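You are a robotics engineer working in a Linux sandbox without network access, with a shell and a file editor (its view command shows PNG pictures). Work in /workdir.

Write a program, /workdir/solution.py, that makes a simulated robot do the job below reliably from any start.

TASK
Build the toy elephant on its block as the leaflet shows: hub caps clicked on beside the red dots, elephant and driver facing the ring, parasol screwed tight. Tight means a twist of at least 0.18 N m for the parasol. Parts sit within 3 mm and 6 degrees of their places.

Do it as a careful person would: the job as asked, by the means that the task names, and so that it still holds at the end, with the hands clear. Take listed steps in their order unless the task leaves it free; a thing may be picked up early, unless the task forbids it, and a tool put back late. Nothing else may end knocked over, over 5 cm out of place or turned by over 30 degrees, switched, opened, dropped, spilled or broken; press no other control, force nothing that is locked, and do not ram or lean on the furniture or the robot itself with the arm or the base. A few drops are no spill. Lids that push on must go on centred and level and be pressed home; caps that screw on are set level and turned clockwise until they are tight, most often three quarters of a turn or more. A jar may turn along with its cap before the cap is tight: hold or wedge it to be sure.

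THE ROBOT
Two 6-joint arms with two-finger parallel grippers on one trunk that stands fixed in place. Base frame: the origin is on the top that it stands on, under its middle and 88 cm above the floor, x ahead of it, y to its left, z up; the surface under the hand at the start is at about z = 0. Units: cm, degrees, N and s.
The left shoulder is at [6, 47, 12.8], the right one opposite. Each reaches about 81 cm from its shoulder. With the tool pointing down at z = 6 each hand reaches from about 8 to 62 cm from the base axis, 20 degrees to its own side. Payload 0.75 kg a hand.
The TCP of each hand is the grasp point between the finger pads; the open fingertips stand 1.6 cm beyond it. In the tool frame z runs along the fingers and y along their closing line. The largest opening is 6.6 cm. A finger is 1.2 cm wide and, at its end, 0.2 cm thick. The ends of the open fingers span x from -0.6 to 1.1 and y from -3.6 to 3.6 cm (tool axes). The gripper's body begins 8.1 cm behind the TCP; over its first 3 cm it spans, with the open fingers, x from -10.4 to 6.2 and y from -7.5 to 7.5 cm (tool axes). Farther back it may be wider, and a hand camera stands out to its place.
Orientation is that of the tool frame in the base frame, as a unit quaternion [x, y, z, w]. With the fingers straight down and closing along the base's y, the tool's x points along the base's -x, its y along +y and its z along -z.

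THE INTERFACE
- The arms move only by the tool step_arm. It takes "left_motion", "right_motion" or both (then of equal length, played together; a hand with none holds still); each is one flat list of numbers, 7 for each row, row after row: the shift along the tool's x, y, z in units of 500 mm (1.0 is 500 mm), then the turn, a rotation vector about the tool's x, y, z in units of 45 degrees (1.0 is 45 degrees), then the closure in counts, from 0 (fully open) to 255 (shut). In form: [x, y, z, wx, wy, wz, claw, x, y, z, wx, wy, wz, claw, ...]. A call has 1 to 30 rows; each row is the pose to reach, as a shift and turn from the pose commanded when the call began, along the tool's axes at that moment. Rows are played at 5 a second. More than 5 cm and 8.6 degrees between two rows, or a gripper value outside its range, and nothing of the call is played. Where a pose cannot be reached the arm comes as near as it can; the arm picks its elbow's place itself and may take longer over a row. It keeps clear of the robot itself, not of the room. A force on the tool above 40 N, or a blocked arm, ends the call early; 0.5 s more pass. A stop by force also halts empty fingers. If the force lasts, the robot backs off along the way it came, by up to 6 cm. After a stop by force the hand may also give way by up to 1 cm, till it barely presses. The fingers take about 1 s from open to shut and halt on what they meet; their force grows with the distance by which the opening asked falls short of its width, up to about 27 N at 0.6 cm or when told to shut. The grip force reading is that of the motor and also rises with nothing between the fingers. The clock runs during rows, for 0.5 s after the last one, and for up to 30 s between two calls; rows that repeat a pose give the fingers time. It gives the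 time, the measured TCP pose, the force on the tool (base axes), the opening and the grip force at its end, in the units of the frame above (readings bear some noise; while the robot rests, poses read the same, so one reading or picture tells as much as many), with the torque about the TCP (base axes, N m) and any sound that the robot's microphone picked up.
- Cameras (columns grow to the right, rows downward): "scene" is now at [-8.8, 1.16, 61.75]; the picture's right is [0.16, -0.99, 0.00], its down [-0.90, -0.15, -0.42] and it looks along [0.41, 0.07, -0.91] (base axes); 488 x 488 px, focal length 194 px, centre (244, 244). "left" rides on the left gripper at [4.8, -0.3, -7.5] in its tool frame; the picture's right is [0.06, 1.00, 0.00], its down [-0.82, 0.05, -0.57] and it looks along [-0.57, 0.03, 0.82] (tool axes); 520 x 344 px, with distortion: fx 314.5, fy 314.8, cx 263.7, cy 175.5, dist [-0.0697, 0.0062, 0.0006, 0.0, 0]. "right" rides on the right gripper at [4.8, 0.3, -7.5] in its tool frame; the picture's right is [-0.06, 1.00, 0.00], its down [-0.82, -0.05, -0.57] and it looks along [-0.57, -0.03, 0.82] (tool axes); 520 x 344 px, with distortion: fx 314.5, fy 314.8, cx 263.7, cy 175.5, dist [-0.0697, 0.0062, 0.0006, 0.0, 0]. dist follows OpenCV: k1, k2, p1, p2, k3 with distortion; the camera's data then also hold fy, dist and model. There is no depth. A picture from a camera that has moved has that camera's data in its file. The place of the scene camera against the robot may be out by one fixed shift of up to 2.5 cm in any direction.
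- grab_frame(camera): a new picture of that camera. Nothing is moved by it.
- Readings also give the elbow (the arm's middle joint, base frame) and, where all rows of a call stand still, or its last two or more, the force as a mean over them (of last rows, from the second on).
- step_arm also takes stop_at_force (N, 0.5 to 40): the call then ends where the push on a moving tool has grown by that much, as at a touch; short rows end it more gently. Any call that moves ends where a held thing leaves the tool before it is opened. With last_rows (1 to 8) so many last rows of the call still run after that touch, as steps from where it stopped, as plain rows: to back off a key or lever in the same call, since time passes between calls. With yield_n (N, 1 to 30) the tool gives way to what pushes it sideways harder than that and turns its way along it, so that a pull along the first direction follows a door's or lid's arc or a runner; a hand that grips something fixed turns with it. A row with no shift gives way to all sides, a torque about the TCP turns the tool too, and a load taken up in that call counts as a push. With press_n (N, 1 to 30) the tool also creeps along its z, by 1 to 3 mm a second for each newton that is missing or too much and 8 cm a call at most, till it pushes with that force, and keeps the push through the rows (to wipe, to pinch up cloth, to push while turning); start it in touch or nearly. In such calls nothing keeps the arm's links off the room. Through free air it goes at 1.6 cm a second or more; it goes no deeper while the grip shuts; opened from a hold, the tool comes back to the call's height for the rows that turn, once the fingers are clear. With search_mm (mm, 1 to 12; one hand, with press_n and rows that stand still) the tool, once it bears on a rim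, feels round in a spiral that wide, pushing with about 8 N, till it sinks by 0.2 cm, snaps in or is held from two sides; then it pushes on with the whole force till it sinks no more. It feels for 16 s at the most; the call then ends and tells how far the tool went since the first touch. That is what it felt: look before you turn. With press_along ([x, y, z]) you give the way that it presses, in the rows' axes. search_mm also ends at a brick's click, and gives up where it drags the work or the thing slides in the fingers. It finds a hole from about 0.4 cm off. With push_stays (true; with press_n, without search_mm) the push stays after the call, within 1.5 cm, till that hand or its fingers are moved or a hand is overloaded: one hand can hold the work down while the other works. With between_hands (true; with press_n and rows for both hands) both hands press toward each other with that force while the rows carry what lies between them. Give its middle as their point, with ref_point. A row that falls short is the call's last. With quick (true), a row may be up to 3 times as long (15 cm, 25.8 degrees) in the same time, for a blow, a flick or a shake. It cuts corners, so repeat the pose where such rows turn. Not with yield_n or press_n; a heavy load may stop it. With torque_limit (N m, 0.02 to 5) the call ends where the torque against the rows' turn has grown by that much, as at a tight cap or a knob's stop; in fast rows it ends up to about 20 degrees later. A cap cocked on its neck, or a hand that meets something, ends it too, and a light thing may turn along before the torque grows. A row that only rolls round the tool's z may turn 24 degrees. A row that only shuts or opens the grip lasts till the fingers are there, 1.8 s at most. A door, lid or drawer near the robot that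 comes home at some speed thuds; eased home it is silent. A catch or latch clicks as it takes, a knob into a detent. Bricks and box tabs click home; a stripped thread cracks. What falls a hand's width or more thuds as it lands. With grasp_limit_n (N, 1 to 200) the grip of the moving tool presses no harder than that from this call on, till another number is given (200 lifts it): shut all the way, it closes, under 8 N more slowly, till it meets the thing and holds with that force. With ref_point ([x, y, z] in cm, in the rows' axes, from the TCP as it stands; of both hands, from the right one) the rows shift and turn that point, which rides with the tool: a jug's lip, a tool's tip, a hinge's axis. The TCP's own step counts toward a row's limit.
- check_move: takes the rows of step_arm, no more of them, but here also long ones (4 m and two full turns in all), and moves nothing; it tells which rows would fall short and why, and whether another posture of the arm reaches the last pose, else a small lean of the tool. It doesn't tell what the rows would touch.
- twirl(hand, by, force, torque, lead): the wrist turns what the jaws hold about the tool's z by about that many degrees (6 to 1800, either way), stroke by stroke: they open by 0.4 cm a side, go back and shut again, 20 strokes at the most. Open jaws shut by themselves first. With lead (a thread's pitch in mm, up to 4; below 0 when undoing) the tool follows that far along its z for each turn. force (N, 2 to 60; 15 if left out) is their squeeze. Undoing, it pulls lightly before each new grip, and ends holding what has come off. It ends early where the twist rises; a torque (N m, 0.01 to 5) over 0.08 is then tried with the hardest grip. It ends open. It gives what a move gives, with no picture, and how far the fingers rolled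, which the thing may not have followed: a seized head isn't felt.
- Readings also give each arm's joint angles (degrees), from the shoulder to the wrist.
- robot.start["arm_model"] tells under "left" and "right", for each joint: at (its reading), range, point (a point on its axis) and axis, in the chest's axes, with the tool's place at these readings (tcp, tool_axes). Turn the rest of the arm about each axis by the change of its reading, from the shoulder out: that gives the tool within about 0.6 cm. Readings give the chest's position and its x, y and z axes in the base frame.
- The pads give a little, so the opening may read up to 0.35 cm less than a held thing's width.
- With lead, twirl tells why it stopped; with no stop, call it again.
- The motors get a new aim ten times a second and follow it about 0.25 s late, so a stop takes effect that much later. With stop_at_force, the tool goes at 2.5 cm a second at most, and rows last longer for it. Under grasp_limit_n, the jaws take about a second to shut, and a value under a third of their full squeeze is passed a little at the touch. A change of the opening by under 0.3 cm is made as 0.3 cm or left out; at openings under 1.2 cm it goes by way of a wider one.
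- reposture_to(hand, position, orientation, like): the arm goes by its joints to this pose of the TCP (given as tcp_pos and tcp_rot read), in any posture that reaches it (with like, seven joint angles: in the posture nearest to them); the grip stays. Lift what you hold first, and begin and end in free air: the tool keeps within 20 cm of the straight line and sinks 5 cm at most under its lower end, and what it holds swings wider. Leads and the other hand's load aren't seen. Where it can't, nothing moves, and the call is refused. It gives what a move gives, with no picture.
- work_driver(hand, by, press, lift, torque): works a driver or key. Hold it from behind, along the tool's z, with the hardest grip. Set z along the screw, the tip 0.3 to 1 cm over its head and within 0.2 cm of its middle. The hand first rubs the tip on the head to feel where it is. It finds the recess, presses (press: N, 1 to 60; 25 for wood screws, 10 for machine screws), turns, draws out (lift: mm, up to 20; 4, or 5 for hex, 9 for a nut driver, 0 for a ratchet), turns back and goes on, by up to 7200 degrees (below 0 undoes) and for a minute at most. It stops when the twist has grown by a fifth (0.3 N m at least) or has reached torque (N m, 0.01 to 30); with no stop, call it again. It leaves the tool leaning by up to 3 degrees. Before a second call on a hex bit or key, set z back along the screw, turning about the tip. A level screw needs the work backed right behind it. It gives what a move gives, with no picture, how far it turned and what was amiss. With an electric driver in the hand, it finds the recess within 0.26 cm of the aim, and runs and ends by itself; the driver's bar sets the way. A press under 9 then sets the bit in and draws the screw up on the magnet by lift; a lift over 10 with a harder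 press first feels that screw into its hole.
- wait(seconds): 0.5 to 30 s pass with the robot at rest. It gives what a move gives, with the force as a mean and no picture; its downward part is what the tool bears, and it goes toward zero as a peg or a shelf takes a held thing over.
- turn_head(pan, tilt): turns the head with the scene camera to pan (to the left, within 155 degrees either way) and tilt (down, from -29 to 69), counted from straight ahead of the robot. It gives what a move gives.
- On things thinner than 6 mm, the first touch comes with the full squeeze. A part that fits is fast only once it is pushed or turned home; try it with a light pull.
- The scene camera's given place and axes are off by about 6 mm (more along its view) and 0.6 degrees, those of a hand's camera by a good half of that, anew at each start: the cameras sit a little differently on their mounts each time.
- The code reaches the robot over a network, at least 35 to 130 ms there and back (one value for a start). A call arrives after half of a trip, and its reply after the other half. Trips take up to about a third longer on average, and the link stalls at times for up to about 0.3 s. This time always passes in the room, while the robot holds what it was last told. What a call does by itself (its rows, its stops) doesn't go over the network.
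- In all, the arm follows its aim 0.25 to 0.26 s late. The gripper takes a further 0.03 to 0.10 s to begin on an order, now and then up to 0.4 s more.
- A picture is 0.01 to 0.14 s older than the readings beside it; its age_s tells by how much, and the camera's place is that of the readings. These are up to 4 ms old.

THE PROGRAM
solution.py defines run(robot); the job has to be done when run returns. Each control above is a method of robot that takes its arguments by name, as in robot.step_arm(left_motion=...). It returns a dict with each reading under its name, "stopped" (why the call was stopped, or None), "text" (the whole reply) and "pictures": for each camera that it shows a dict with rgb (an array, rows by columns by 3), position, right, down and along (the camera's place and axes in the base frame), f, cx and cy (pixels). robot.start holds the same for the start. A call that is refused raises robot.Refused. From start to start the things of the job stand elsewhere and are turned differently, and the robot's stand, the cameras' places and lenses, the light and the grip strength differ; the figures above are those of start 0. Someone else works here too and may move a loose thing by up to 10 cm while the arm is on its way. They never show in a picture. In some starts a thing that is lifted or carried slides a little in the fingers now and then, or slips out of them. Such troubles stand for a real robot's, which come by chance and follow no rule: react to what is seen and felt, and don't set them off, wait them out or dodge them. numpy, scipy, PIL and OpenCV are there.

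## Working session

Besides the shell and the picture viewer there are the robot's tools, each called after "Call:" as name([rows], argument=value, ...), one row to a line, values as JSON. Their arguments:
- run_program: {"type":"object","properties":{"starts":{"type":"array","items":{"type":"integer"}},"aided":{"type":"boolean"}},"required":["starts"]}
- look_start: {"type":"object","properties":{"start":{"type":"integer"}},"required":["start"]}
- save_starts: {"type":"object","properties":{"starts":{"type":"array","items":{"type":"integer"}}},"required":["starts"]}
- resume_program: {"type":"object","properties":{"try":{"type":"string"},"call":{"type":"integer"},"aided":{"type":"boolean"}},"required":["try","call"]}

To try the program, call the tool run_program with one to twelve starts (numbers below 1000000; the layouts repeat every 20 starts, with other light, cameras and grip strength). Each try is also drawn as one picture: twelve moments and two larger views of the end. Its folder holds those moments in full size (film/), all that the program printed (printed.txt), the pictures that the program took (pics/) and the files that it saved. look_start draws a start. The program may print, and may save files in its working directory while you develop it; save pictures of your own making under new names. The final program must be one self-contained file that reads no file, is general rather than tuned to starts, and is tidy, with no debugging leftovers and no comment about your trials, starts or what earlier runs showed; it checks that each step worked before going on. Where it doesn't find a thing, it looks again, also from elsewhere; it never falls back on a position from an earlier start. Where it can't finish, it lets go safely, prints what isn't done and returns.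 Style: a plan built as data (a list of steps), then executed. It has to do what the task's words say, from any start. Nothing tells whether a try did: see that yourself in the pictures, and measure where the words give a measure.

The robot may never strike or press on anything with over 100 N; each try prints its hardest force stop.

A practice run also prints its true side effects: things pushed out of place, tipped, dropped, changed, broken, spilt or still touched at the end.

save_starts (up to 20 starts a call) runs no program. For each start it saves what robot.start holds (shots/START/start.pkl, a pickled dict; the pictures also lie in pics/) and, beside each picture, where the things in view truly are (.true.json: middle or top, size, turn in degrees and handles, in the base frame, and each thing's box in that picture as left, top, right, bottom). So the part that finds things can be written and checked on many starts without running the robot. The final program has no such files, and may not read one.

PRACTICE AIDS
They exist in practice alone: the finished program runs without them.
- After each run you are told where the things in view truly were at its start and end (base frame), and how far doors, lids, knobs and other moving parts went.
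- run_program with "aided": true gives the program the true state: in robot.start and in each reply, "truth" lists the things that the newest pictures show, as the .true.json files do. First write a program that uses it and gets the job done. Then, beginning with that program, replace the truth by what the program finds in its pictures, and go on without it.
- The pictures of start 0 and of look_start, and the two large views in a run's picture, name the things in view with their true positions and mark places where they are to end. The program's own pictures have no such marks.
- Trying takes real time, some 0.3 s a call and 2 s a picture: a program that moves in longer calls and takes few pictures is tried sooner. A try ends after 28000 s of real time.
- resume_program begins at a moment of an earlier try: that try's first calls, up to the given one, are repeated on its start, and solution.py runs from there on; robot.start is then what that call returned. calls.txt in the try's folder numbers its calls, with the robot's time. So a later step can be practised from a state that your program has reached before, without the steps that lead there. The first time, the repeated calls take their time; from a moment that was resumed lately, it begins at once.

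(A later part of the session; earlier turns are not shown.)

```bash
cd /workdir; python3 -c "
import json,pickle
for s in range(20):
    t=json.load(open(f'shots/{s}/pics/000_scene.true.json'))
    d=pickle.load(open(f'shots/{s}/start.pkl','rb'))
    print('---',s,'L',d['left_tcp_pos'],'R',d['right_tcp_pos'],d['head pan, tilt'],d['pictures']['scene']['position'],d['pictures']['scene']['f'], d['pictures']['left']['f'], d['chest position'])
    for o in t['things']:
        print('   %-22s'%o['name'],o['centre'],o['size'],o['yaw'],o['tilt'],o['foot_top_z'])
"
```

```text
--- 0 L [34.31, 23.96, 25.67] R [28.77, -3.8, 25.56] [9.2, 65.4] [-8.8   1.16 61.75] 194.0 314.5 [0.01, 0.01, 12.81]
   wheeled axle           [12.8, 26.4, 3.0] [4.8, 4.8, 9.4] 66.0 90 [0.6, 5.4]
   spoked wheel           [10.3, -12.8, 3.0] [4.8, 4.8, 1.0] -25.0 90 [0.5, 5.5]
   wheeled axle           [19.0, 23.6, 3.0] [4.8, 4.8, 9.4] 66.0 90 [0.6, 5.4]
   spoked wheel           [16.4, -15.7, 3.0] [4.8, 4.8, 1.0] -25.0 90 [0.5, 5.5]
   brass elephant         [33.0, 19.8, 5.0] [5.6, 14.9, 9.9] -12.0 0 [0.0, 9.9]
   red saddle             [20.0, 43.8, 1.7] [5.6, 4.0, 3.4] -163.0 0 [0.0, 3.5]
   round seat             [18.6, 11.6, 1.0] [4.1, 4.1, 2.0] 6.0 0 [0.0, 2.0]
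   elephant driver        [27.0, -4.2, 2.0] [2.0, 2.4, 4.0] 125.0 0 [0.0, 3.9]
   parasol                [28.5, -26.8, 3.0] [4.7, 4.7, 7.5] -165.0 141 [-1.8, 7.9]
   toy cart               [21.7, 3.0, 4.7] [6.4, 15.7, 2.1] -90.0 0 [3.6, 5.7]
   toy elephant leaflet   [48.7, 3.6, 13.3] [42.0, 19.3, 26.5] -90.0 0 [0.0, 26.5]
   axle rest              [16.0, 25.2, 1.6] [12.0, 13.0, 3.2] -114.0 0 [0.0, 3.2]
   parasol block          [36.8, -24.2, 1.0] [6.0, 6.0, 2.0] -119.0 0 [0.0, 2.0]
   wheel rack             [12.2, -17.0, 1.2] [11.0, 14.0, 2.4] -115.0 0 [0.0, 2.5]
--- 1 L [36.74, 42.8, 28.67] R [30.07, -47.0, 32.59] [6.9, 61.7] [-8.13  0.96 62.24] 223.0 314.5 [0.0, 0.02, 12.8]
   wheeled axle           [23.8, 14.8, 3.0] [4.8, 4.8, 9.4] 121.0 90 [0.6, 5.4]
   spoked wheel           [11.0, -14.7, 3.0] [4.8, 4.8, 1.0] -12.0 90 [0.5, 5.5]
   wheeled axle           [29.6, 18.4, 3.0] [4.8, 4.8, 9.4] 121.0 90 [0.6, 5.4]
   spoked wheel           [17.7, -16.1, 3.0] [4.8, 4.8, 1.0] -12.0 90 [0.5, 5.5]
   brass elephant         [36.1, 36.0, 5.0] [5.6, 14.9, 9.9] 103.0 0 [0.0, 9.9]
   red saddle             [21.3, 33.7, 1.7] [5.6, 4.0, 3.4] -173.0 0 [0.0, 3.5]
   round seat             [12.2, 30.2, 1.0] [4.1, 4.1, 2.0] 162.0 0 [0.0, 2.0]
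   elephant driver        [22.7, -8.4, 2.0] [2.0, 2.4, 4.0] -107.0 0 [0.0, 3.9]
   red hub cap            [9.8, -20.8, 3.0] [1.6, 1.6, 1.6] -11.0 90 [2.1, 3.9]
   red hub cap            [16.4, -22.2, 3.0] [1.6, 1.6, 1.6] -11.0 90 [2.1, 3.9]
   parasol                [32.0, -18.6, 4.4] [4.7, 4.7, 7.5] -104.0 0 [0.6, 8.1]
   axle rest              [26.6, 16.8, 1.6] [12.0, 13.0, 3.2] -59.0 0 [0.0, 3.2]
   parasol block          [32.0, -18.6, 1.0] [6.0, 6.0, 2.0] -104.0 0 [0.0, 2.0]
--- 2 L [27.94, 21.83, 32.74] R [33.98, -10.0, 25.59] [1.4, 50.9] [-6.44  0.24 63.89] 199.6 314.5 [0.01, -0.0, 12.8]
   wheeled axle           [33.1, 16.6, 3.0] [4.8, 4.8, 9.4] 92.0 90 [0.6, 5.4]
   spoked wheel           [21.9, -22.0, 3.0] [4.8, 4.8, 1.0] 34.0 90 [0.5, 5.5]
   wheeled axle           [39.9, 16.9, 3.0] [4.8, 4.8, 9.4] 92.0 90 [0.6, 5.4]
   spoked wheel           [27.5, -18.2, 3.0] [4.8, 4.8, 1.0] 34.0 90 [0.5, 5.5]
   brass elephant         [53.9, 28.6, 5.0] [5.6, 14.9, 9.9] -76.0 0 [0.0, 9.9]
   red saddle             [17.3, 5.2, 1.7] [5.6, 4.0, 3.4] 25.0 0 [0.0, 3.5]
   round seat             [19.2, 35.9, 1.0] [4.1, 4.1, 2.0] 179.0 0 [0.0, 2.0]
   elephant driver        [40.2, -12.8, 2.0] [2.0, 2.4, 4.0] 145.0 0 [0.0, 3.9]
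   red hub cap            [31.0, -23.4, 3.0] [1.6, 1.6, 1.6] 34.0 90 [2.1, 3.9]
   parasol                [41.8, -27.7, 4.4] [4.7, 4.7, 7.5] -101.0 0 [0.6, 8.1]
   toy cart               [36.8, -2.0, 4.7] [6.4, 15.7, 2.1] -90.0 0 [3.6, 5.7]
   wheel rack             [26.5, -22.5, 1.2] [11.0, 14.0, 2.4] -56.0 0 [0.0, 2.5]
   parasol block          [41.8, -27.7, 1.0] [6.0, 6.0, 2.0] -101.0 0 [0.0, 2.0]
   axle rest              [36.4, 16.9, 1.6] [12.0, 13.0, 3.2] -88.0 0 [0.0, 3.2]
   toy elephant leaflet   [63.7, -9.0, 13.3] [42.0, 19.3, 26.5] -88.0 0 [0.0, 26.5]
--- 3 L [34.71, 23.45, 25.71] R [28.71, -4.0, 25.5] [-0.3, 63.4] [-8.36e+00 -4.00e-02  6.20e+01] 199.4 314.5 [0.01, -0.01, 12.81]
   wheeled axle           [23.4, 18.5, 3.0] [4.8, 4.8, 9.4] 90.0 90 [0.6, 5.4]
   spoked wheel           [12.5, -11.9, 3.0] [4.8, 4.8, 1.0] 20.0 90 [0.5, 5.5]
   wheeled axle           [30.2, 18.5, 3.0] [4.8, 4.8, 9.4] 90.0 90 [0.6, 5.4]
   spoked wheel           [18.9, -9.6, 3.0] [4.8, 4.8, 1.0] 20.0 90 [0.5, 5.5]
   brass elephant         [40.2, 15.6, 5.0] [5.6, 14.9, 9.9] 2.0 0 [0.0, 9.9]
   red saddle             [30.5, 34.1, 1.7] [5.6, 4.0, 3.4] 0.0 0 [0.0, 3.5]
   round seat             [3.5, 15.1, 1.0] [4.1, 4.1, 2.0] -113.0 0 [0.0, 2.0]
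   elephant driver        [35.7, -12.4, 2.0] [2.0, 2.4, 4.0] 102.0 0 [0.0, 3.9]
   parasol                [24.8, -30.8, 2.4] [4.7, 4.7, 7.5] 17.0 90 [0.0, 4.7]
   toy cart               [31.7, 3.0, 4.7] [6.4, 15.7, 2.1] -90.0 0 [3.6, 5.7]
   axle rest              [26.8, 18.7, 1.6] [12.0, 13.0, 3.2] -90.0 0 [0.0, 3.2]
   wheel rack             [16.8, -13.6, 1.2] [11.0, 14.0, 2.4] -70.0 0 [0.0, 2.5]
   toy elephant leaflet   [55.5, 8.9, 13.3] [42.0, 19.3, 26.5] -90.0 0 [0.0, 26.5]
   parasol block          [41.6, -22.0, 1.0] [6.0, 6.0, 2.0] -90.0 0 [0.0, 2.0]
--- 4 L [30.85, 17.48, 25.69] R [31.92, -15.34, 25.67] [-8.3, 62.7] [-8.32 -1.11 62.1 ] 202.2 314.5 [-0.0, -0.01, 12.8]
   wheeled axle           [27.8, 19.1, 3.0] [4.8, 4.8, 9.4] 91.0 90 [0.6, 5.4]
   spoked wheel           [24.4, -18.5, 3.0] [4.8, 4.8, 1.0] 25.0 90 [0.5, 5.5]
   wheeled axle           [34.6, 19.2, 3.0] [4.8, 4.8, 9.4] 91.0 90 [0.6, 5.4]
   spoked wheel           [30.5, -15.6, 3.0] [4.8, 4.8, 1.0] 25.0 90 [0.5, 5.5]
   brass elephant         [47.4, 15.0, 5.0] [5.6, 14.9, 9.9] 158.0 0 [0.0, 9.9]
   red saddle             [24.0, 1.3, 1.7] [5.6, 4.0, 3.4] 126.0 0 [0.0, 3.5]
   round seat             [11.3, 12.3, 1.0] [4.1, 4.1, 2.0] 105.0 0 [0.0, 2.0]
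   elephant driver        [48.0, -13.8, 2.0] [2.0, 2.4, 4.0] 49.0 0 [0.0, 3.9]
   red hub cap            [33.2, -21.2, 3.0] [1.6, 1.6, 1.6] 25.0 90 [2.1, 3.9]
   parasol                [54.6, -34.5, 2.4] [4.7, 4.7, 7.5] -137.0 90 [0.0, 4.7]
   axle rest              [31.2, 19.3, 1.6] [12.0, 13.0, 3.2] -89.0 0 [0.0, 3.2]
   toy cart               [36.8, -2.0, 4.7] [6.4, 15.7, 2.1] -90.0 0 [3.6, 5.7]
   wheel rack             [28.8, -19.7, 1.2] [11.0, 14.0, 2.4] -65.0 0 [0.0, 2.5]
   parasol block          [46.6, -27.0, 1.0] [6.0, 6.0, 2.0] -90.0 0 [0.0, 2.0]
   toy elephant leaflet   [65.0, -0.1, 13.3] [42.0, 19.3, 26.5] -90.0 0 [0.0, 26.5]
--- 5 L [32.61, 13.89, 25.71] R [27.3, -9.87, 28.97] [1.8, 59.9] [-7.78  0.27 62.5 ] 183.7 314.5 [0.01, 0.02, 12.79]
   wheeled axle           [15.0, 4.1, 3.0] [4.8, 4.8, 9.4] 102.0 90 [0.6, 5.4]
   spoked wheel           [15.8, -14.6, 3.0] [4.8, 4.8, 1.0] 25.0 90 [0.5, 5.5]
   wheeled axle           [21.6, 5.5, 3.0] [4.8, 4.8, 9.4] 102.0 90 [0.6, 5.4]
   spoked wheel           [21.9, -11.7, 3.0] [4.8, 4.8, 1.0] 25.0 90 [0.5, 5.5]
   brass elephant         [46.1, 24.2, 5.0] [5.6, 14.9, 9.9] -176.0 0 [0.0, 9.9]
   red saddle             [30.7, 7.5, 1.7] [5.6, 4.0, 3.4] 123.0 0 [0.0, 3.5]
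   round seat             [35.1, 35.0, 1.0] [4.1, 4.1, 2.0] 149.0 0 [0.0, 2.0]
   elephant driver        [36.2, -20.4, 2.0] [2.0, 2.4, 4.0] -110.0 0 [0.0, 3.9]
   red hub cap            [24.7, -17.3, 3.0] [1.6, 1.6, 1.6] 26.0 90 [2.1, 3.9]
   parasol                [44.3, -37.5, 2.4] [4.7, 4.7, 7.5] -167.0 90 [0.0, 4.7]
   toy cart               [36.8, -2.0, 4.7] [6.4, 15.7, 2.1] -90.0 0 [3.6, 5.7]
   wheel rack             [20.3, -15.8, 1.2] [11.0, 14.0, 2.4] -65.0 0 [0.0, 2.5]
   axle rest              [18.3, 5.0, 1.6] [12.0, 13.0, 3.2] -78.0 0 [0.0, 3.2]
   parasol block          [46.6, -27.0, 1.0] [6.0, 6.0, 2.0] -90.0 0 [0.0, 2.0]
   toy elephant leaflet   [64.1, -1.0, 13.3] [42.0, 19.3, 26.5] -89.0 0 [0.0, 26.5]
--- 6 L [31.37, 16.49, 25.73] R [27.3, -9.88, 29.55] [0.9, 68.8] [-9.29  0.11 61.34] 204.3 314.5 [0.02, 0.01, 12.81]
   wheeled axle           [13.5, 14.4, 3.0] [4.8, 4.8, 9.4] 93.0 90 [0.6, 5.4]
   spoked wheel           [9.9, -15.0, 3.0] [4.8, 4.8, 1.0] 4.0 90 [0.5, 5.5]
   wheeled axle           [20.3, 14.8, 3.0] [4.8, 4.8, 9.4] 93.0 90 [0.6, 5.4]
   spoked wheel           [16.7, -14.5, 3.0] [4.8, 4.8, 1.0] 4.0 90 [0.5, 5.5]
   brass elephant         [33.3, 21.8, 5.0] [5.6, 14.9, 9.9] -176.0 0 [0.0, 9.9]
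   red saddle             [28.8, 37.8, 1.7] [5.6, 4.0, 3.4] -75.0 0 [0.0, 3.5]
   round seat             [5.7, 20.6, 1.0] [4.1, 4.1, 2.0] 146.0 0 [0.0, 2.0]
   elephant driver        [30.5, -14.9, 2.0] [2.0, 2.4, 4.0] -49.0 0 [0.0, 3.9]
   red hub cap            [10.4, -21.2, 3.0] [1.6, 1.6, 1.6] 4.0 90 [2.1, 3.9]
   parasol                [34.2, -38.8, 2.4] [4.7, 4.7, 7.5] 81.0 90 [0.0, 4.7]
   toy cart               [21.8, -2.0, 4.7] [6.4, 15.7, 2.1] -90.0 0 [3.6, 5.7]
   axle rest              [16.9, 14.8, 1.6] [12.0, 13.0, 3.2] -87.0 0 [0.0, 3.2]
   toy elephant leaflet   [50.0, 2.4, 13.3] [42.0, 19.3, 26.5] -90.0 0 [0.0, 26.5]
   wheel rack             [13.7, -17.7, 1.2] [11.0, 14.0, 2.4] -86.0 0 [0.0, 2.5]
   parasol block          [31.6, -27.0, 1.0] [6.0, 6.0, 2.0] -90.0 0 [0.0, 2.0]
--- 7 L [40.22, 44.21, 25.78] R [30.03, -46.99, 32.63] [3.2, 53.2] [-6.77  0.51 63.51] 182.1 314.5 [-0.0, 0.02, 12.81]
   wheeled axle           [23.5, 23.7, 3.0] [4.8, 4.8, 9.4] 93.0 90 [0.6, 5.4]
   spoked wheel           [12.3, -9.0, 3.0] [4.8, 4.8, 1.0] -13.0 90 [0.5, 5.5]
   wheeled axle           [30.3, 24.1, 3.0] [4.8, 4.8, 9.4] 93.0 90 [0.6, 5.4]
   spoked wheel           [18.9, -10.6, 3.0] [4.8, 4.8, 1.0] -13.0 90 [0.5, 5.5]
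   brass elephant         [41.2, 24.1, 5.0] [5.6, 14.9, 9.9] -16.0 0 [0.0, 9.9]
   red saddle             [40.9, 41.9, 1.7] [5.6, 4.0, 3.4] -21.0 0 [0.0, 3.5]
   round seat             [13.3, 23.7, 1.0] [4.1, 4.1, 2.0] -31.0 0 [0.0, 2.0]
   elephant driver        [35.7, -6.9, 2.0] [2.0, 2.4, 4.0] 49.0 0 [0.0, 3.9]
   parasol                [27.4, -29.4, 3.0] [4.7, 4.7, 7.5] 164.0 140 [-1.4, 7.4]
   axle rest              [26.9, 24.0, 1.6] [12.0, 13.0, 3.2] -87.0 0 [0.0, 3.2]
   parasol block          [34.4, -29.0, 1.0] [6.0, 6.0, 2.0] -119.0 0 [0.0, 2.0]
--- 8 L [30.16, 18.47, 25.71] R [34.45, -8.28, 25.58] [6.6, 54.0] [-6.93  1.04 63.4 ] 202.0 314.5 [0.0, -0.0, 12.8]
   wheeled axle           [13.4, 17.1, 3.0] [4.8, 4.8, 9.4] 101.0 90 [0.6, 5.4]
   spoked wheel           [20.3, -11.4, 3.0] [4.8, 4.8, 1.0] 34.0 90 [0.5, 5.5]
   wheeled axle           [20.1, 18.3, 3.0] [4.8, 4.8, 9.4] 101.0 90 [0.6, 5.4]
   spoked wheel           [25.9, -7.5, 3.0] [4.8, 4.8, 1.0] 34.0 90 [0.5, 5.5]
   brass elephant         [40.8, 16.4, 5.0] [5.6, 14.9, 9.9] 159.0 0 [0.0, 9.9]
   red saddle             [23.7, 40.2, 1.7] [5.6, 4.0, 3.4] -154.0 0 [0.0, 3.5]
   round seat             [42.1, 35.0, 1.0] [4.1, 4.1, 2.0] -135.0 0 [0.0, 2.0]
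   elephant driver        [46.2, -13.4, 2.0] [2.0, 2.4, 4.0] 107.0 0 [0.0, 3.9]
   parasol                [26.6, -30.4, 2.4] [4.7, 4.7, 7.5] -137.0 90 [0.0, 4.7]
   toy cart               [31.7, 3.0, 4.7] [6.4, 15.7, 2.1] -90.0 0 [3.6, 5.7]
   wheel rack             [24.8, -11.9, 1.2] [11.0, 14.0, 2.4] -56.0 0 [0.0, 2.5]
   axle rest              [16.7, 17.9, 1.6] [12.0, 13.0, 3.2] -79.0 0 [0.0, 3.2]
   parasol block          [41.6, -22.0, 1.0] [6.0, 6.0, 2.0] -90.0 0 [0.0, 2.0]
   toy elephant leaflet   [60.0, 5.9, 13.3] [42.0, 19.3, 26.5] -90.0 0 [0.0, 26.5]
--- 9 L [31.94, 15.48, 28.41] R [34.33, -8.75, 25.58] [2.8, 62.4] [-8.19  0.38 62.16] 200.7 314.5 [0.0, -0.01, 12.8]
   wheeled axle           [10.6, 13.8, 3.0] [4.8, 4.8, 9.4] 88.0 90 [0.6, 5.4]
   spoked wheel           [16.6, -17.7, 3.0] [4.8, 4.8, 1.0] 0.0 90 [0.5, 5.5]
   wheeled axle           [17.4, 13.6, 3.0] [4.8, 4.8, 9.4] 88.0 90 [0.6, 5.4]
   spoked wheel           [23.4, -17.7, 3.0] [4.8, 4.8, 1.0] 0.0 90 [0.5, 5.5]
   brass elephant         [30.4, 6.4, 5.0] [5.6, 14.9, 9.9] -20.0 0 [0.0, 9.9]
   red saddle             [36.4, 24.3, 1.7] [5.6, 4.0, 3.4] 19.0 0 [0.0, 3.5]
   round seat             [20.9, 32.6, 1.0] [4.1, 4.1, 2.0] -107.0 0 [0.0, 2.0]
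   elephant driver        [35.9, -16.1, 2.0] [2.0, 2.4, 4.0] 27.0 0 [0.0, 3.9]
   parasol                [34.2, -25.5, 2.4] [4.7, 4.7, 7.5] 36.0 90 [0.0, 4.7]
   toy elephant leaflet   [49.0, -7.0, 13.3] [42.0, 19.3, 26.5] -90.0 0 [0.0, 26.5]
   toy cart               [21.8, -7.0, 4.7] [6.4, 15.7, 2.1] -90.0 0 [3.6, 5.7]
   wheel rack             [20.1, -20.7, 1.2] [11.0, 14.0, 2.4] -90.0 0 [0.0, 2.5]
   axle rest              [14.0, 13.9, 1.6] [12.0, 13.0, 3.2] -92.0 0 [0.0, 3.2]
   parasol block          [31.6, -32.0, 1.0] [6.0, 6.0, 2.0] -90.0 0 [0.0, 2.0]
--- 10 L [33.52, 25.03, 25.74] R [35.26, -5.2, 24.1] [5.8, 51.8] [-6.62  0.95 63.74] 200.7 314.5 [-0.01, -0.0, 12.78]
   wheeled axle           [26.8, 19.3, 3.0] [4.8, 4.8, 9.4] 95.0 90 [0.6, 5.4]
   spoked wheel           [21.1, -12.5, 3.0] [4.8, 4.8, 1.0] 6.0 90 [0.5, 5.5]
   wheeled axle           [33.6, 19.8, 3.0] [4.8, 4.8, 9.4] 95.0 90 [0.6, 5.4]
   spoked wheel           [27.9, -11.7, 3.0] [4.8, 4.8, 1.0] 6.0 90 [0.5, 5.5]
   brass elephant         [43.3, 15.1, 5.0] [5.6, 14.9, 9.9] 178.0 0 [0.0, 9.9]
   red saddle             [35.4, 38.2, 1.7] [5.6, 4.0, 3.4] 44.0 0 [0.0, 3.5]
   round seat             [13.8, 19.1, 1.0] [4.1, 4.1, 2.0] 59.0 0 [0.0, 2.0]
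   elephant driver        [50.4, -3.3, 2.0] [2.0, 2.4, 4.0] 87.0 0 [0.0, 3.9]
   parasol                [40.1, -12.0, 2.4] [4.7, 4.7, 7.5] 148.0 90 [0.0, 4.7]
   toy cart               [36.8, -2.0, 4.7] [6.4, 15.7, 2.1] -90.0 0 [3.6, 5.7]
   axle rest              [30.2, 19.7, 1.6] [12.0, 13.0, 3.2] -85.0 0 [0.0, 3.2]
   wheel rack             [24.9, -15.1, 1.2] [11.0, 14.0, 2.4] -84.0 0 [0.0, 2.5]
   toy elephant leaflet   [64.7, -0.5, 13.3] [42.0, 19.3, 26.5] -90.0 0 [0.0, 26.5]
   parasol block          [46.6, -27.0, 1.0] [6.0, 6.0, 2.0] -90.0 0 [0.0, 2.0]
--- 11 L [32.62, 13.94, 25.65] R [32.68, -13.65, 25.65] [-2.8, 68.8] [-9.3  -0.34 61.35] 246.2 314.5 [0.02, -0.01, 12.79]
   wheeled axle           [13.2, 13.0, 3.0] [4.8, 4.8, 9.4] 114.0 90 [0.6, 5.4]
   spoked wheel           [9.7, -15.3, 3.0] [4.8, 4.8, 1.0] 27.0 90 [0.5, 5.5]
   wheeled axle           [19.5, 15.8, 3.0] [4.8, 4.8, 9.4] 114.0 90 [0.6, 5.4]
   spoked wheel           [15.8, -12.2, 3.0] [4.8, 4.8, 1.0] 27.0 90 [0.5, 5.5]
   brass elephant         [29.5, 13.9, 5.0] [5.6, 14.9, 9.9] -2.0 0 [0.0, 9.9]
   red saddle             [15.5, 33.6, 1.7] [5.6, 4.0, 3.4] -12.0 0 [0.0, 3.5]
   round seat             [41.6, 22.2, 1.0] [4.1, 4.1, 2.0] -170.0 0 [0.0, 2.0]
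   elephant driver        [32.8, -16.2, 2.0] [2.0, 2.4, 4.0] 78.0 0 [0.0, 3.9]
   red hub cap            [12.6, -20.8, 3.0] [1.6, 1.6, 1.6] 27.0 90 [2.1, 3.9]
   red hub cap            [18.7, -17.7, 3.0] [1.6, 1.6, 1.6] 27.0 90 [2.1, 3.9]
   parasol                [21.7, -37.9, 2.4] [4.7, 4.7, 7.5] -23.0 90 [0.0, 4.7]
   toy elephant leaflet   [47.8, -6.1, 13.3] [42.0, 19.3, 26.5] -88.0 0 [0.0, 26.5]
   toy cart               [21.8, -2.0, 4.7] [6.4, 15.7, 2.1] -90.0 0 [3.6, 5.7]
   parasol block          [31.6, -27.0, 1.0] [6.0, 6.0, 2.0] -90.0 0 [0.0, 2.0]
   axle rest              [16.3, 14.6, 1.6] [12.0, 13.0, 3.2] -66.0 0 [0.0, 3.2]
   wheel rack             [14.2, -16.4, 1.2] [11.0, 14.0, 2.4] -63.0 0 [0.0, 2.5]
--- 12 L [31.91, 15.45, 25.66] R [26.57, -11.63, 29.84] [-3.3, 58.8] [-7.62 -0.49 62.66] 192.7 314.5 [0.01, -0.0, 12.79]
   wheeled axle           [18.1, 4.7, 3.0] [4.8, 4.8, 9.4] 100.0 90 [0.6, 5.4]
   spoked wheel           [20.3, -19.2, 3.0] [4.8, 4.8, 1.0] 8.0 90 [0.5, 5.5]
   wheeled axle           [24.8, 5.9, 3.0] [4.8, 4.8, 9.4] 100.0 90 [0.6, 5.4]
   spoked wheel           [27.0, -18.2, 3.0] [4.8, 4.8, 1.0] 8.0 90 [0.5, 5.5]
   brass elephant         [38.2, 14.7, 5.0] [5.6, 14.9, 9.9] 0.0 0 [0.0, 9.9]
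   red saddle             [29.9, 27.5, 1.7] [5.6, 4.0, 3.4] -1.0 0 [0.0, 3.5]
   round seat             [38.0, 33.8, 1.0] [4.1, 4.1, 2.0] 3.0 0 [0.0, 2.0]
   elephant driver        [34.7, -14.1, 2.0] [2.0, 2.4, 4.0] -12.0 0 [0.0, 3.9]
   red hub cap            [27.9, -24.4, 3.0] [1.6, 1.6, 1.6] 8.0 90 [2.1, 3.9]
   parasol                [30.9, -37.8, 4.4] [4.7, 4.7, 7.5] -88.0 0 [0.6, 8.1]
   toy cart               [31.8, -7.0, 4.7] [6.4, 15.7, 2.1] -90.0 0 [3.6, 5.7]
   axle rest              [21.4, 5.5, 1.6] [12.0, 13.0, 3.2] -80.0 0 [0.0, 3.2]
   wheel rack             [24.2, -21.7, 1.2] [11.0, 14.0, 2.4] -82.0 0 [0.0, 2.5]
   toy elephant leaflet   [53.7, 0.9, 13.3] [42.0, 19.3, 26.5] -90.0 0 [0.0, 26.5]
   parasol block          [30.9, -37.8, 1.0] [6.0, 6.0, 2.0] -88.0 0 [0.0, 2.0]
--- 13 L [31.43, 27.61, 25.79] R [30.05, -47.01, 32.57] [4.6, 68.8] [-9.32  0.55 61.34] 213.6 314.5 [-0.02, 0.0, 12.78]
   wheeled axle           [9.9, 15.3, 3.0] [4.8, 4.8, 9.4] 94.0 90 [0.6, 5.4]
   spoked wheel           [9.0, -17.3, 3.0] [4.8, 4.8, 1.0] 11.0 90 [0.5, 5.5]
   wheeled axle           [16.7, 15.8, 3.0] [4.8, 4.8, 9.4] 94.0 90 [0.6, 5.4]
   spoked wheel           [15.7, -16.1, 3.0] [4.8, 4.8, 1.0] 11.0 90 [0.5, 5.5]
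   brass elephant         [33.9, 15.8, 5.0] [5.6, 14.9, 9.9] -11.0 0 [0.0, 9.9]
   red saddle             [32.3, 37.0, 1.7] [5.6, 4.0, 3.4] 110.0 0 [0.0, 3.5]
   round seat             [16.7, 29.1, 1.0] [4.1, 4.1, 2.0] -115.0 0 [0.0, 2.0]
   elephant driver        [38.2, 2.0, 2.0] [2.0, 2.4, 4.0] 83.0 0 [0.0, 3.9]
   red hub cap            [10.2, -23.4, 3.0] [1.6, 1.6, 1.6] 11.0 90 [2.1, 3.9]
   red hub cap            [16.9, -22.2, 3.0] [1.6, 1.6, 1.6] 11.0 90 [2.1, 3.9]
   parasol                [35.3, -17.8, 2.4] [4.7, 4.7, 7.5] 33.0 90 [0.0, 4.7]
   axle rest              [13.3, 15.7, 1.6] [12.0, 13.0, 3.2] -86.0 0 [0.0, 3.2]
   toy cart               [26.8, -2.0, 4.7] [6.4, 15.7, 2.1] -90.0 0 [3.6, 5.7]
   parasol block          [36.6, -27.0, 1.0] [6.0, 6.0, 2.0] -90.0 0 [0.0, 2.0]
   toy elephant leaflet   [53.8, -5.4, 13.3] [42.0, 19.3, 26.5] -88.0 0 [0.0, 26.5]
--- 14 L [33.5, 11.58, 25.53] R [33.41, -11.87, 25.57] [1.9, 56.1] [-7.19  0.29 63.06] 184.9 314.5 [0.01, 0.01, 12.79]
   wheeled axle           [28.2, 19.7, 3.0] [4.8, 4.8, 9.4] 87.0 90 [0.6, 5.4]
   spoked wheel           [17.1, -10.9, 3.0] [4.8, 4.8, 1.0] -1.0 90 [0.5, 5.5]
   wheeled axle           [35.0, 19.3, 3.0] [4.8, 4.8, 9.4] 87.0 90 [0.6, 5.4]
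   spoked wheel           [23.9, -11.0, 3.0] [4.8, 4.8, 1.0] -1.0 90 [0.5, 5.5]
   brass elephant         [46.8, 11.5, 5.0] [5.6, 14.9, 9.9] -4.0 0 [0.0, 9.9]
   red saddle             [40.5, 34.8, 1.7] [5.6, 4.0, 3.4] 113.0 0 [0.0, 3.5]
   round seat             [26.4, 2.5, 1.0] [4.1, 4.1, 2.0] -142.0 0 [0.0, 2.0]
   elephant driver        [47.7, -16.8, 2.0] [2.0, 2.4, 4.0] -95.0 0 [0.0, 3.9]
   parasol                [39.2, -39.4, 2.4] [4.7, 4.7, 7.5] 167.0 90 [0.0, 4.7]
   toy cart               [36.8, -2.0, 4.7] [6.4, 15.7, 2.1] -90.0 0 [3.6, 5.7]
   axle rest              [31.6, 19.7, 1.6] [12.0, 13.0, 3.2] -93.0 0 [0.0, 3.2]
   wheel rack             [20.5, -13.9, 1.2] [11.0, 14.0, 2.4] -91.0 0 [0.0, 2.5]
   parasol block          [46.6, -27.0, 1.0] [6.0, 6.0, 2.0] -90.0 0 [0.0, 2.0]
   toy elephant leaflet   [63.8, -3.5, 13.3] [42.0, 19.3, 26.5] -90.0 0 [0.0, 26.5]
--- 15 L [33.99, 24.44, 25.76] R [34.23, -9.19, 25.55] [2.6, 46.9] [-5.93  0.45 64.59] 215.8 314.5 [0.01, -0.0, 12.8]
   wheeled axle           [22.2, 19.7, 3.0] [4.8, 4.8, 9.4] 63.0 90 [0.6, 5.4]
   spoked wheel           [30.6, -13.2, 3.0] [4.8, 4.8, 1.0] -20.0 90 [0.5, 5.5]
   wheeled axle           [28.2, 16.6, 3.0] [4.8, 4.8, 9.4] 63.0 90 [0.6, 5.4]
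   spoked wheel           [37.0, -15.5, 3.0] [4.8, 4.8, 1.0] -20.0 90 [0.5, 5.5]
   brass elephant         [46.9, 16.7, 5.0] [5.6, 14.9, 9.9] -174.0 0 [0.0, 9.9]
   red saddle             [18.6, 33.6, 1.7] [5.6, 4.0, 3.4] -144.0 0 [0.0, 3.5]
   round seat             [33.5, 35.2, 1.0] [4.1, 4.1, 2.0] -125.0 0 [0.0, 2.0]
   elephant driver        [46.6, -9.2, 2.0] [2.0, 2.4, 4.0] 9.0 0 [0.0, 3.9]
   red hub cap            [34.9, -21.4, 3.0] [1.6, 1.6, 1.6] -20.0 90 [2.1, 3.9]
   parasol                [41.9, -39.7, 2.4] [4.7, 4.7, 7.5] -70.0 90 [0.0, 4.7]
   toy cart               [36.8, -2.0, 4.7] [6.4, 15.7, 2.1] -90.0 0 [3.6, 5.7]
   wheel rack             [32.9, -17.2, 1.2] [11.0, 14.0, 2.4] -110.0 0 [0.0, 2.5]
   axle rest              [25.3, 18.3, 1.6] [12.0, 13.0, 3.2] -117.0 0 [0.0, 3.2]
   parasol block          [46.6, -27.0, 1.0] [6.0, 6.0, 2.0] -90.0 0 [0.0, 2.0]
   toy elephant leaflet   [63.2, -2.0, 13.3] [42.0, 19.3, 26.5] -89.0 0 [0.0, 26.5]
--- 16 L [37.1, 26.47, 25.69] R [34.56, -7.9, 25.57] [3.1, 64.7] [-8.59  0.4  61.84] 196.3 314.5 [0.02, -0.0, 12.81]
   wheeled axle           [22.3, 17.3, 3.0] [4.8, 4.8, 9.4] 84.0 90 [0.6, 5.4]
   spoked wheel           [16.8, -10.1, 3.0] [4.8, 4.8, 1.0] -26.0 90 [0.5, 5.5]
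   wheeled axle           [29.0, 16.6, 3.0] [4.8, 4.8, 9.4] 84.0 90 [0.6, 5.4]
   spoked wheel           [22.9, -13.2, 3.0] [4.8, 4.8, 1.0] -26.0 90 [0.5, 5.5]
   brass elephant         [44.0, 15.1, 5.0] [5.6, 14.9, 9.9] -175.0 0 [0.0, 9.9]
   red saddle             [32.0, 37.7, 1.7] [5.6, 4.0, 3.4] 41.0 0 [0.0, 3.5]
   round seat             [35.0, 29.1, 1.0] [4.1, 4.1, 2.0] 0.0 0 [0.0, 2.0]
   elephant driver        [33.3, -16.4, 2.0] [2.0, 2.4, 4.0] -85.0 0 [0.0, 3.9]
   parasol                [37.6, -33.3, 2.4] [4.7, 4.7, 7.5] 178.0 90 [0.0, 4.7]
   toy cart               [36.8, -2.0, 4.7] [6.4, 15.7, 2.1] -90.0 0 [3.6, 5.7]
   axle rest              [25.7, 17.1, 1.6] [12.0, 13.0, 3.2] -96.0 0 [0.0, 3.2]
   wheel rack             [18.6, -14.4, 1.2] [11.0, 14.0, 2.4] -116.0 0 [0.0, 2.5]
   toy elephant leaflet   [59.7, -0.8, 13.3] [42.0, 19.3, 26.5] -87.0 0 [0.0, 26.5]
   parasol block          [46.6, -27.0, 1.0] [6.0, 6.0, 2.0] -90.0 0 [0.0, 2.0]
--- 17 L [31.38, 16.5, 28.6] R [32.13, -14.9, 25.7] [-9.6, 60.9] [-8.05 -1.35 62.35] 246.1 314.5 [-0.02, 0.0, 12.81]
   wheeled axle           [14.4, 10.5, 3.0] [4.8, 4.8, 9.4] 112.0 90 [0.6, 5.4]
   spoked wheel           [13.1, -16.3, 3.0] [4.8, 4.8, 1.0] -10.0 90 [0.5, 5.5]
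   wheeled axle           [20.7, 13.0, 3.0] [4.8, 4.8, 9.4] 112.0 90 [0.6, 5.4]
   spoked wheel           [19.8, -17.5, 3.0] [4.8, 4.8, 1.0] -10.0 90 [0.5, 5.5]
   brass elephant         [30.9, 16.0, 5.0] [5.6, 14.9, 9.9] 2.0 0 [0.0, 9.9]
   red saddle             [1.5, 13.4, 1.7] [5.6, 4.0, 3.4] -95.0 0 [0.0, 3.5]
   round seat             [37.7, 24.6, 1.0] [4.1, 4.1, 2.0] 0.0 0 [0.0, 2.0]
   elephant driver        [32.2, -21.2, 2.0] [2.0, 2.4, 4.0] -162.0 0 [0.0, 3.9]
   red hub cap            [12.0, -22.4, 3.0] [1.6, 1.6, 1.6] -10.0 90 [2.1, 3.9]
   red hub cap            [18.7, -23.7, 3.0] [1.6, 1.6, 1.6] -10.0 90 [2.1, 3.9]
   parasol                [37.0, -40.5, 2.4] [4.7, 4.7, 7.5] -145.0 90 [0.0, 4.7]
   toy cart               [21.8, -7.0, 4.7] [6.4, 15.7, 2.1] -90.0 0 [3.6, 5.7]
   toy elephant leaflet   [49.6, -7.8, 13.3] [42.0, 19.3, 26.5] -90.0 0 [0.0, 26.5]
   parasol block          [31.6, -32.0, 1.0] [6.0, 6.0, 2.0] -90.0 0 [0.0, 2.0]
   wheel rack             [16.0, -19.9, 1.2] [11.0, 14.0, 2.4] -100.0 0 [0.0, 2.5]
   axle rest              [17.5, 11.9, 1.6] [12.0, 13.0, 3.2] -68.0 0 [0.0, 3.2]
--- 18 L [33.77, 32.63, 25.81] R [30.03, -46.99, 32.65] [3.4, 58.4] [-7.55  0.5  62.72] 242.1 314.5 [-0.0, 0.0, 12.81]
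   wheeled axle           [11.2, 25.3, 3.0] [4.8, 4.8, 9.4] 53.0 90 [0.6, 5.4]
   spoked wheel           [16.2, -5.2, 3.0] [4.8, 4.8, 1.0] 5.0 90 [0.5, 5.5]
   wheeled axle           [16.6, 21.2, 3.0] [4.8, 4.8, 9.4] 53.0 90 [0.6, 5.4]
   spoked wheel           [23.0, -4.6, 3.0] [4.8, 4.8, 1.0] 5.0 90 [0.5, 5.5]
   brass elephant         [35.9, 20.1, 5.0] [5.6, 14.9, 9.9] -15.0 0 [0.0, 9.9]
   red saddle             [26.1, 41.4, 1.7] [5.6, 4.0, 3.4] 72.0 0 [0.0, 3.5]
   round seat             [48.5, 31.8, 1.0] [4.1, 4.1, 2.0] 115.0 0 [0.0, 2.0]
   elephant driver        [39.5, -10.4, 2.0] [2.0, 2.4, 4.0] 93.0 0 [0.0, 3.9]
   red hub cap            [16.8, -11.4, 3.0] [1.6, 1.6, 1.6] 5.0 90 [2.1, 3.9]
   red hub cap            [23.6, -10.8, 3.0] [1.6, 1.6, 1.6] 5.0 90 [2.1, 3.9]
   parasol                [23.6, -33.5, 2.4] [4.7, 4.7, 7.5] 62.0 90 [0.0, 4.7]
   axle rest              [14.0, 23.4, 1.6] [12.0, 13.0, 3.2] -127.0 0 [0.0, 3.2]
   toy cart               [26.8, 3.0, 4.7] [6.4, 15.7, 2.1] -90.0 0 [3.6, 5.7]
   parasol block          [36.6, -22.0, 1.0] [6.0, 6.0, 2.0] -90.0 0 [0.0, 2.0]
   toy elephant leaflet   [54.0, -1.4, 13.3] [42.0, 19.3, 26.5] -92.0 0 [0.0, 26.5]
--- 19 L [37.78, 35.06, 27.84] R [28.87, -3.07, 25.54] [-1.8, 68.6] [-9.27 -0.22 61.36] 218.8 314.5 [0.0, -0.0, 12.81]
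   wheeled axle           [7.1, 15.3, 3.0] [4.8, 4.8, 9.4] 96.0 90 [0.6, 5.4]
   spoked wheel           [7.4, -12.7, 3.0] [4.8, 4.8, 1.0] 17.0 90 [0.5, 5.5]
   wheeled axle           [13.9, 16.0, 3.0] [4.8, 4.8, 9.4] 96.0 90 [0.6, 5.4]
   spoked wheel           [13.9, -10.8, 3.0] [4.8, 4.8, 1.0] 17.0 90 [0.5, 5.5]
   brass elephant         [35.8, 17.3, 5.0] [5.6, 14.9, 9.9] 24.0 0 [0.0, 9.9]
   red saddle             [35.1, 35.3, 1.7] [5.6, 4.0, 3.4] -180.0 0 [0.0, 3.5]
   round seat             [17.0, 29.3, 1.0] [4.1, 4.1, 2.0] 15.0 0 [0.0, 2.0]
   elephant driver        [39.3, -1.8, 2.0] [2.0, 2.4, 4.0] 47.0 0 [0.0, 3.9]
   red hub cap            [9.2, -18.7, 3.0] [1.6, 1.6, 1.6] 17.0 90 [2.1, 3.9]
   red hub cap            [15.7, -16.7, 3.0] [1.6, 1.6, 1.6] 17.0 90 [2.1, 3.9]
   parasol                [19.8, -33.7, 2.4] [4.7, 4.7, 7.5] 158.0 90 [0.0, 4.7]
   toy cart               [26.8, -2.0, 4.7] [6.4, 15.7, 2.1] -90.0 0 [3.6, 5.7]
   toy elephant leaflet   [54.8, -3.4, 13.3] [42.0, 19.3, 26.5] -89.0 0 [0.0, 26.5]
   wheel rack             [11.6, -14.6, 1.2] [11.0, 14.0, 2.4] -73.0 0 [0.0, 2.5]
   parasol block          [36.6, -27.0, 1.0] [6.0, 6.0, 2.0] -90.0 0 [0.0, 2.0]
   axle rest              [10.5, 15.8, 1.6] [12.0, 13.0, 3.2] -84.0 0 [0.0, 3.2]
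```

```bash
cd /workdir; python3 -c "
from PIL import Image
W=Image.new('RGB',(4*480,5*320))
for s in range(20):
    im=Image.open(f'shots/{s}/pics/000_scene.png').crop((94,110,394,310)).resize((480,320),Image.LANCZOS)
    W.paste(im,((s%4)*480,(s//4)*320))
W.save('/tmp/all.png')
"
```

```text
(no output)
```

View /tmp/all.png

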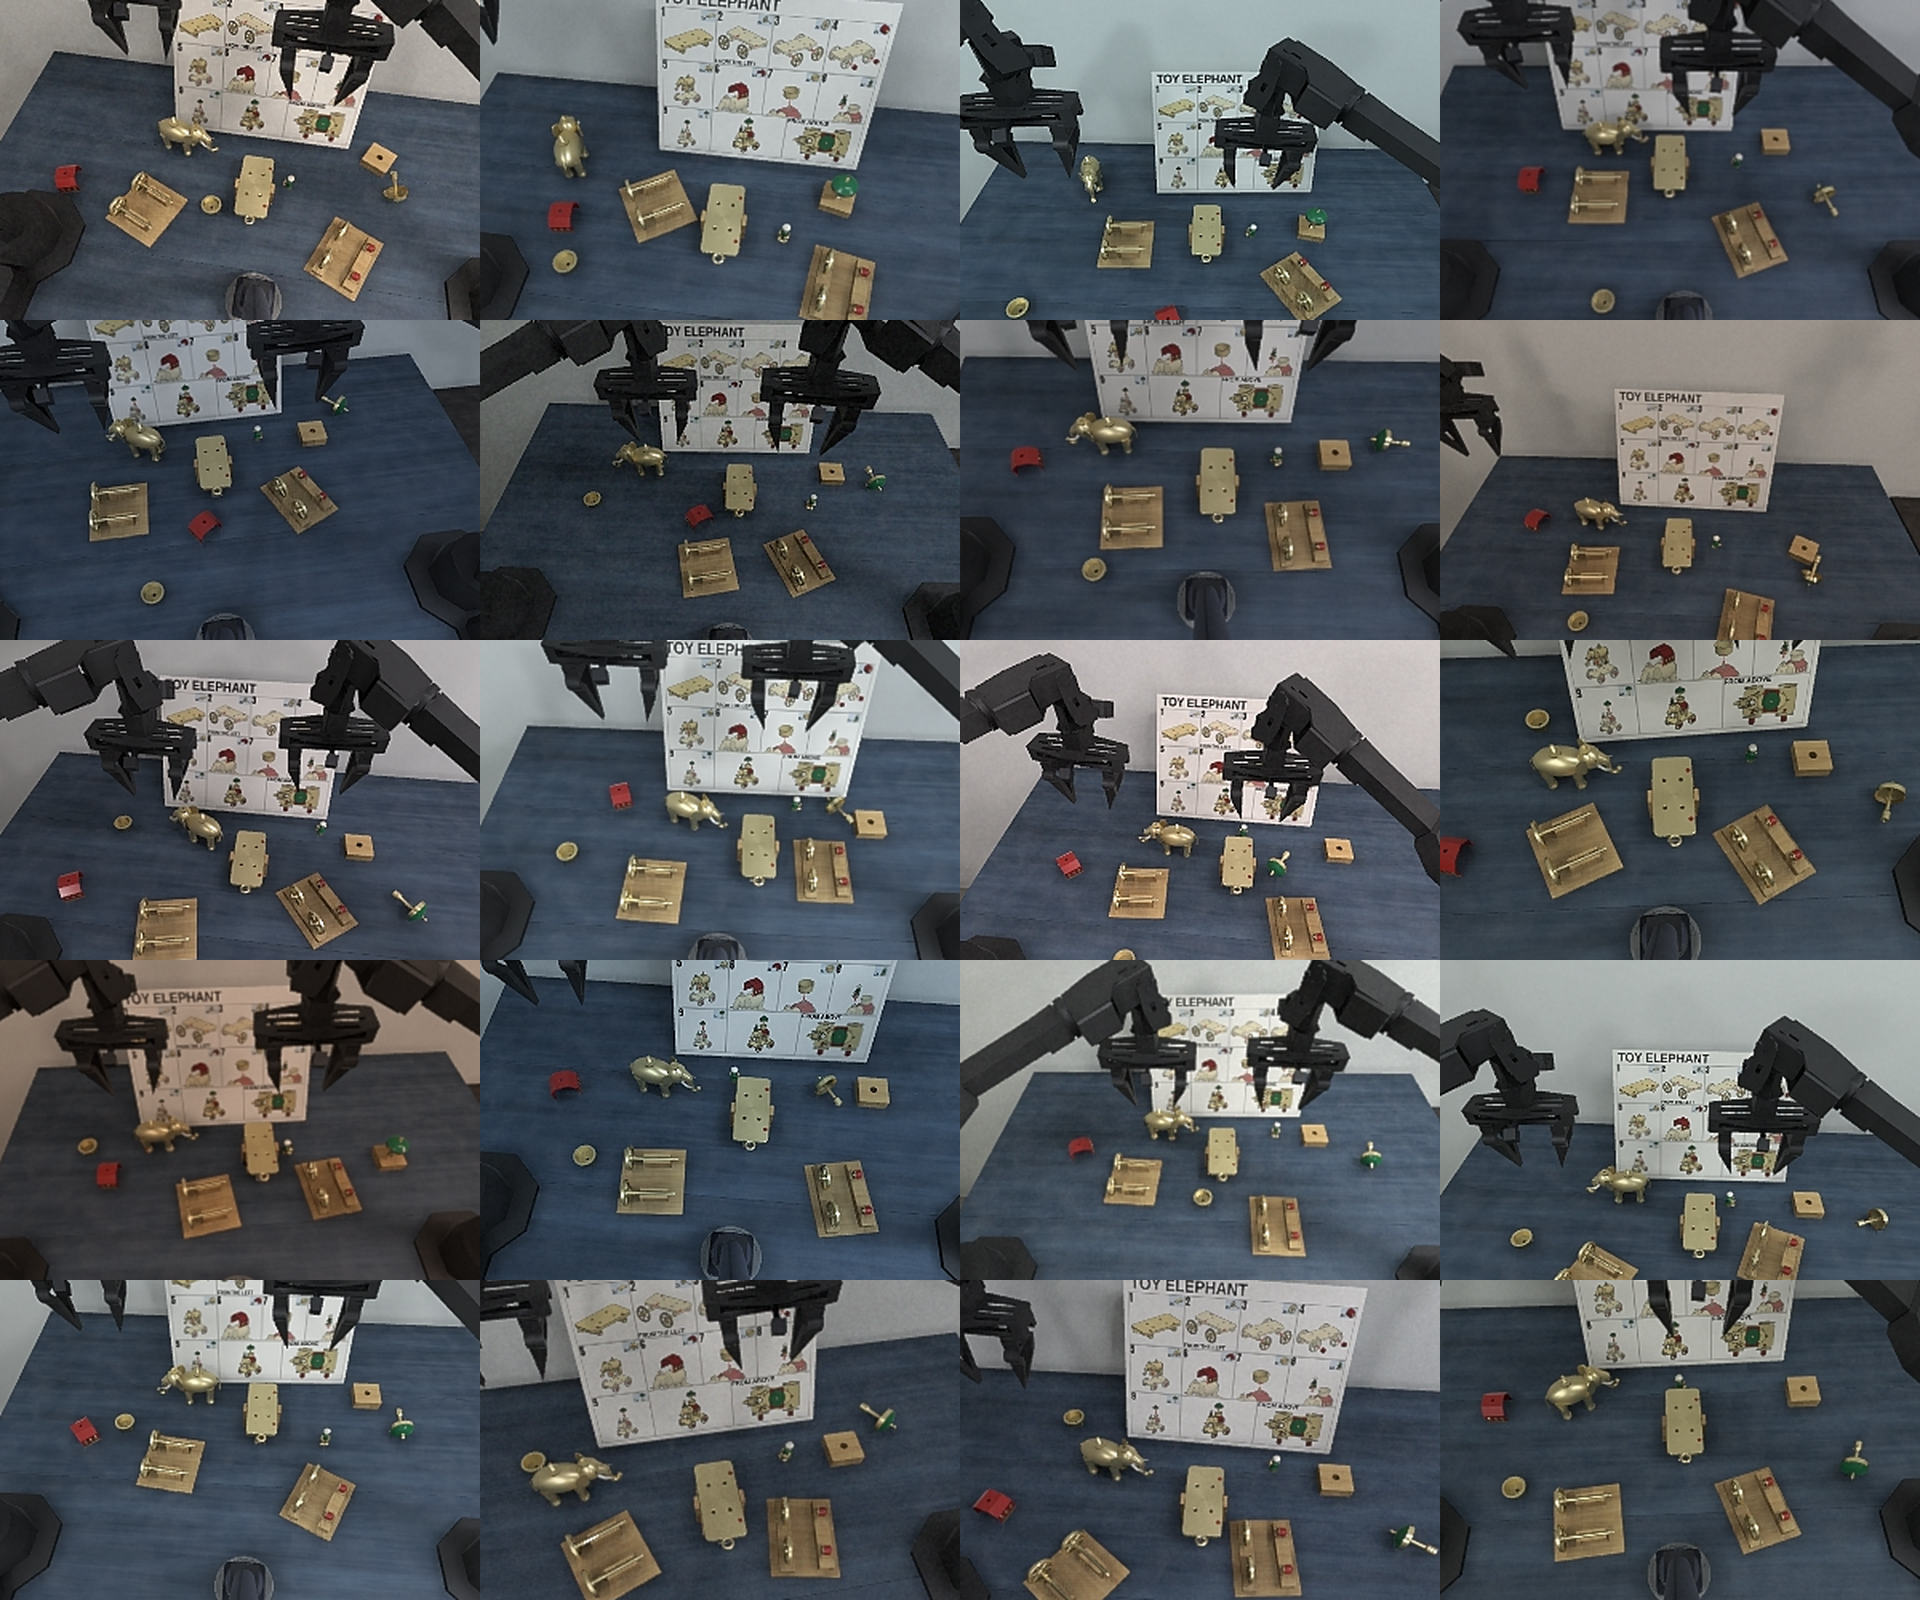

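Call:
look_start(start=1)

```text
clock: 0.0
left_tcp_pos: [36.74, 42.8, 28.67]
left_tcp_rot: [0.001, 1.0, 0.002, -0.005]
left_ft_force: [1.1, -0.6, 0.3]
left_torque: [-0.04, -0.02, 0.03]
left_opening: 6.6
left_grip_force: 0.1
left_joint angles: [7.9, -8.1, 0.0, 87.9, -0.1, 100.7, 7.7]
left_elbow: [7.7, 46.8, 43.31]
right_tcp_pos: [30.07, -47.0, 32.59]
right_tcp_rot: [0.001, 1.0, -0.001, -0.004]
right_ft_force: [0.3, 0.1, 0.2]
right_torque: [-0.01, 0.03, -0.02]
right_opening: 6.6
right_grip_force: 0.1
right_joint angles: [0.1, -19.1, 0.0, 90.7, -0.1, 109.0, 0.2]
right_elbow: [1.81, -47.01, 43.09]
chest position: [0.0, 0.02, 12.8]
chest axes: [[1.0, 0.0, 0.0], [0.0, 1.0, 0.0], [0.0, 0.0, 1.0]]
head pan, tilt: [6.9, 61.7]
pictures: runs/002_start1/pics/000_scene.png, runs/002_start1/pics/000_right.png, runs/002_start1/pics/000_left.png
```

```bash
cd /workdir; python3 -c "
from PIL import Image
im=Image.open('shots/1/pics/000_scene.png').crop((180,90,380,240)).resize((1400,1050),Image.LANCZOS)
im.save('/tmp/a.png')
"
```

```text
(no output)
```

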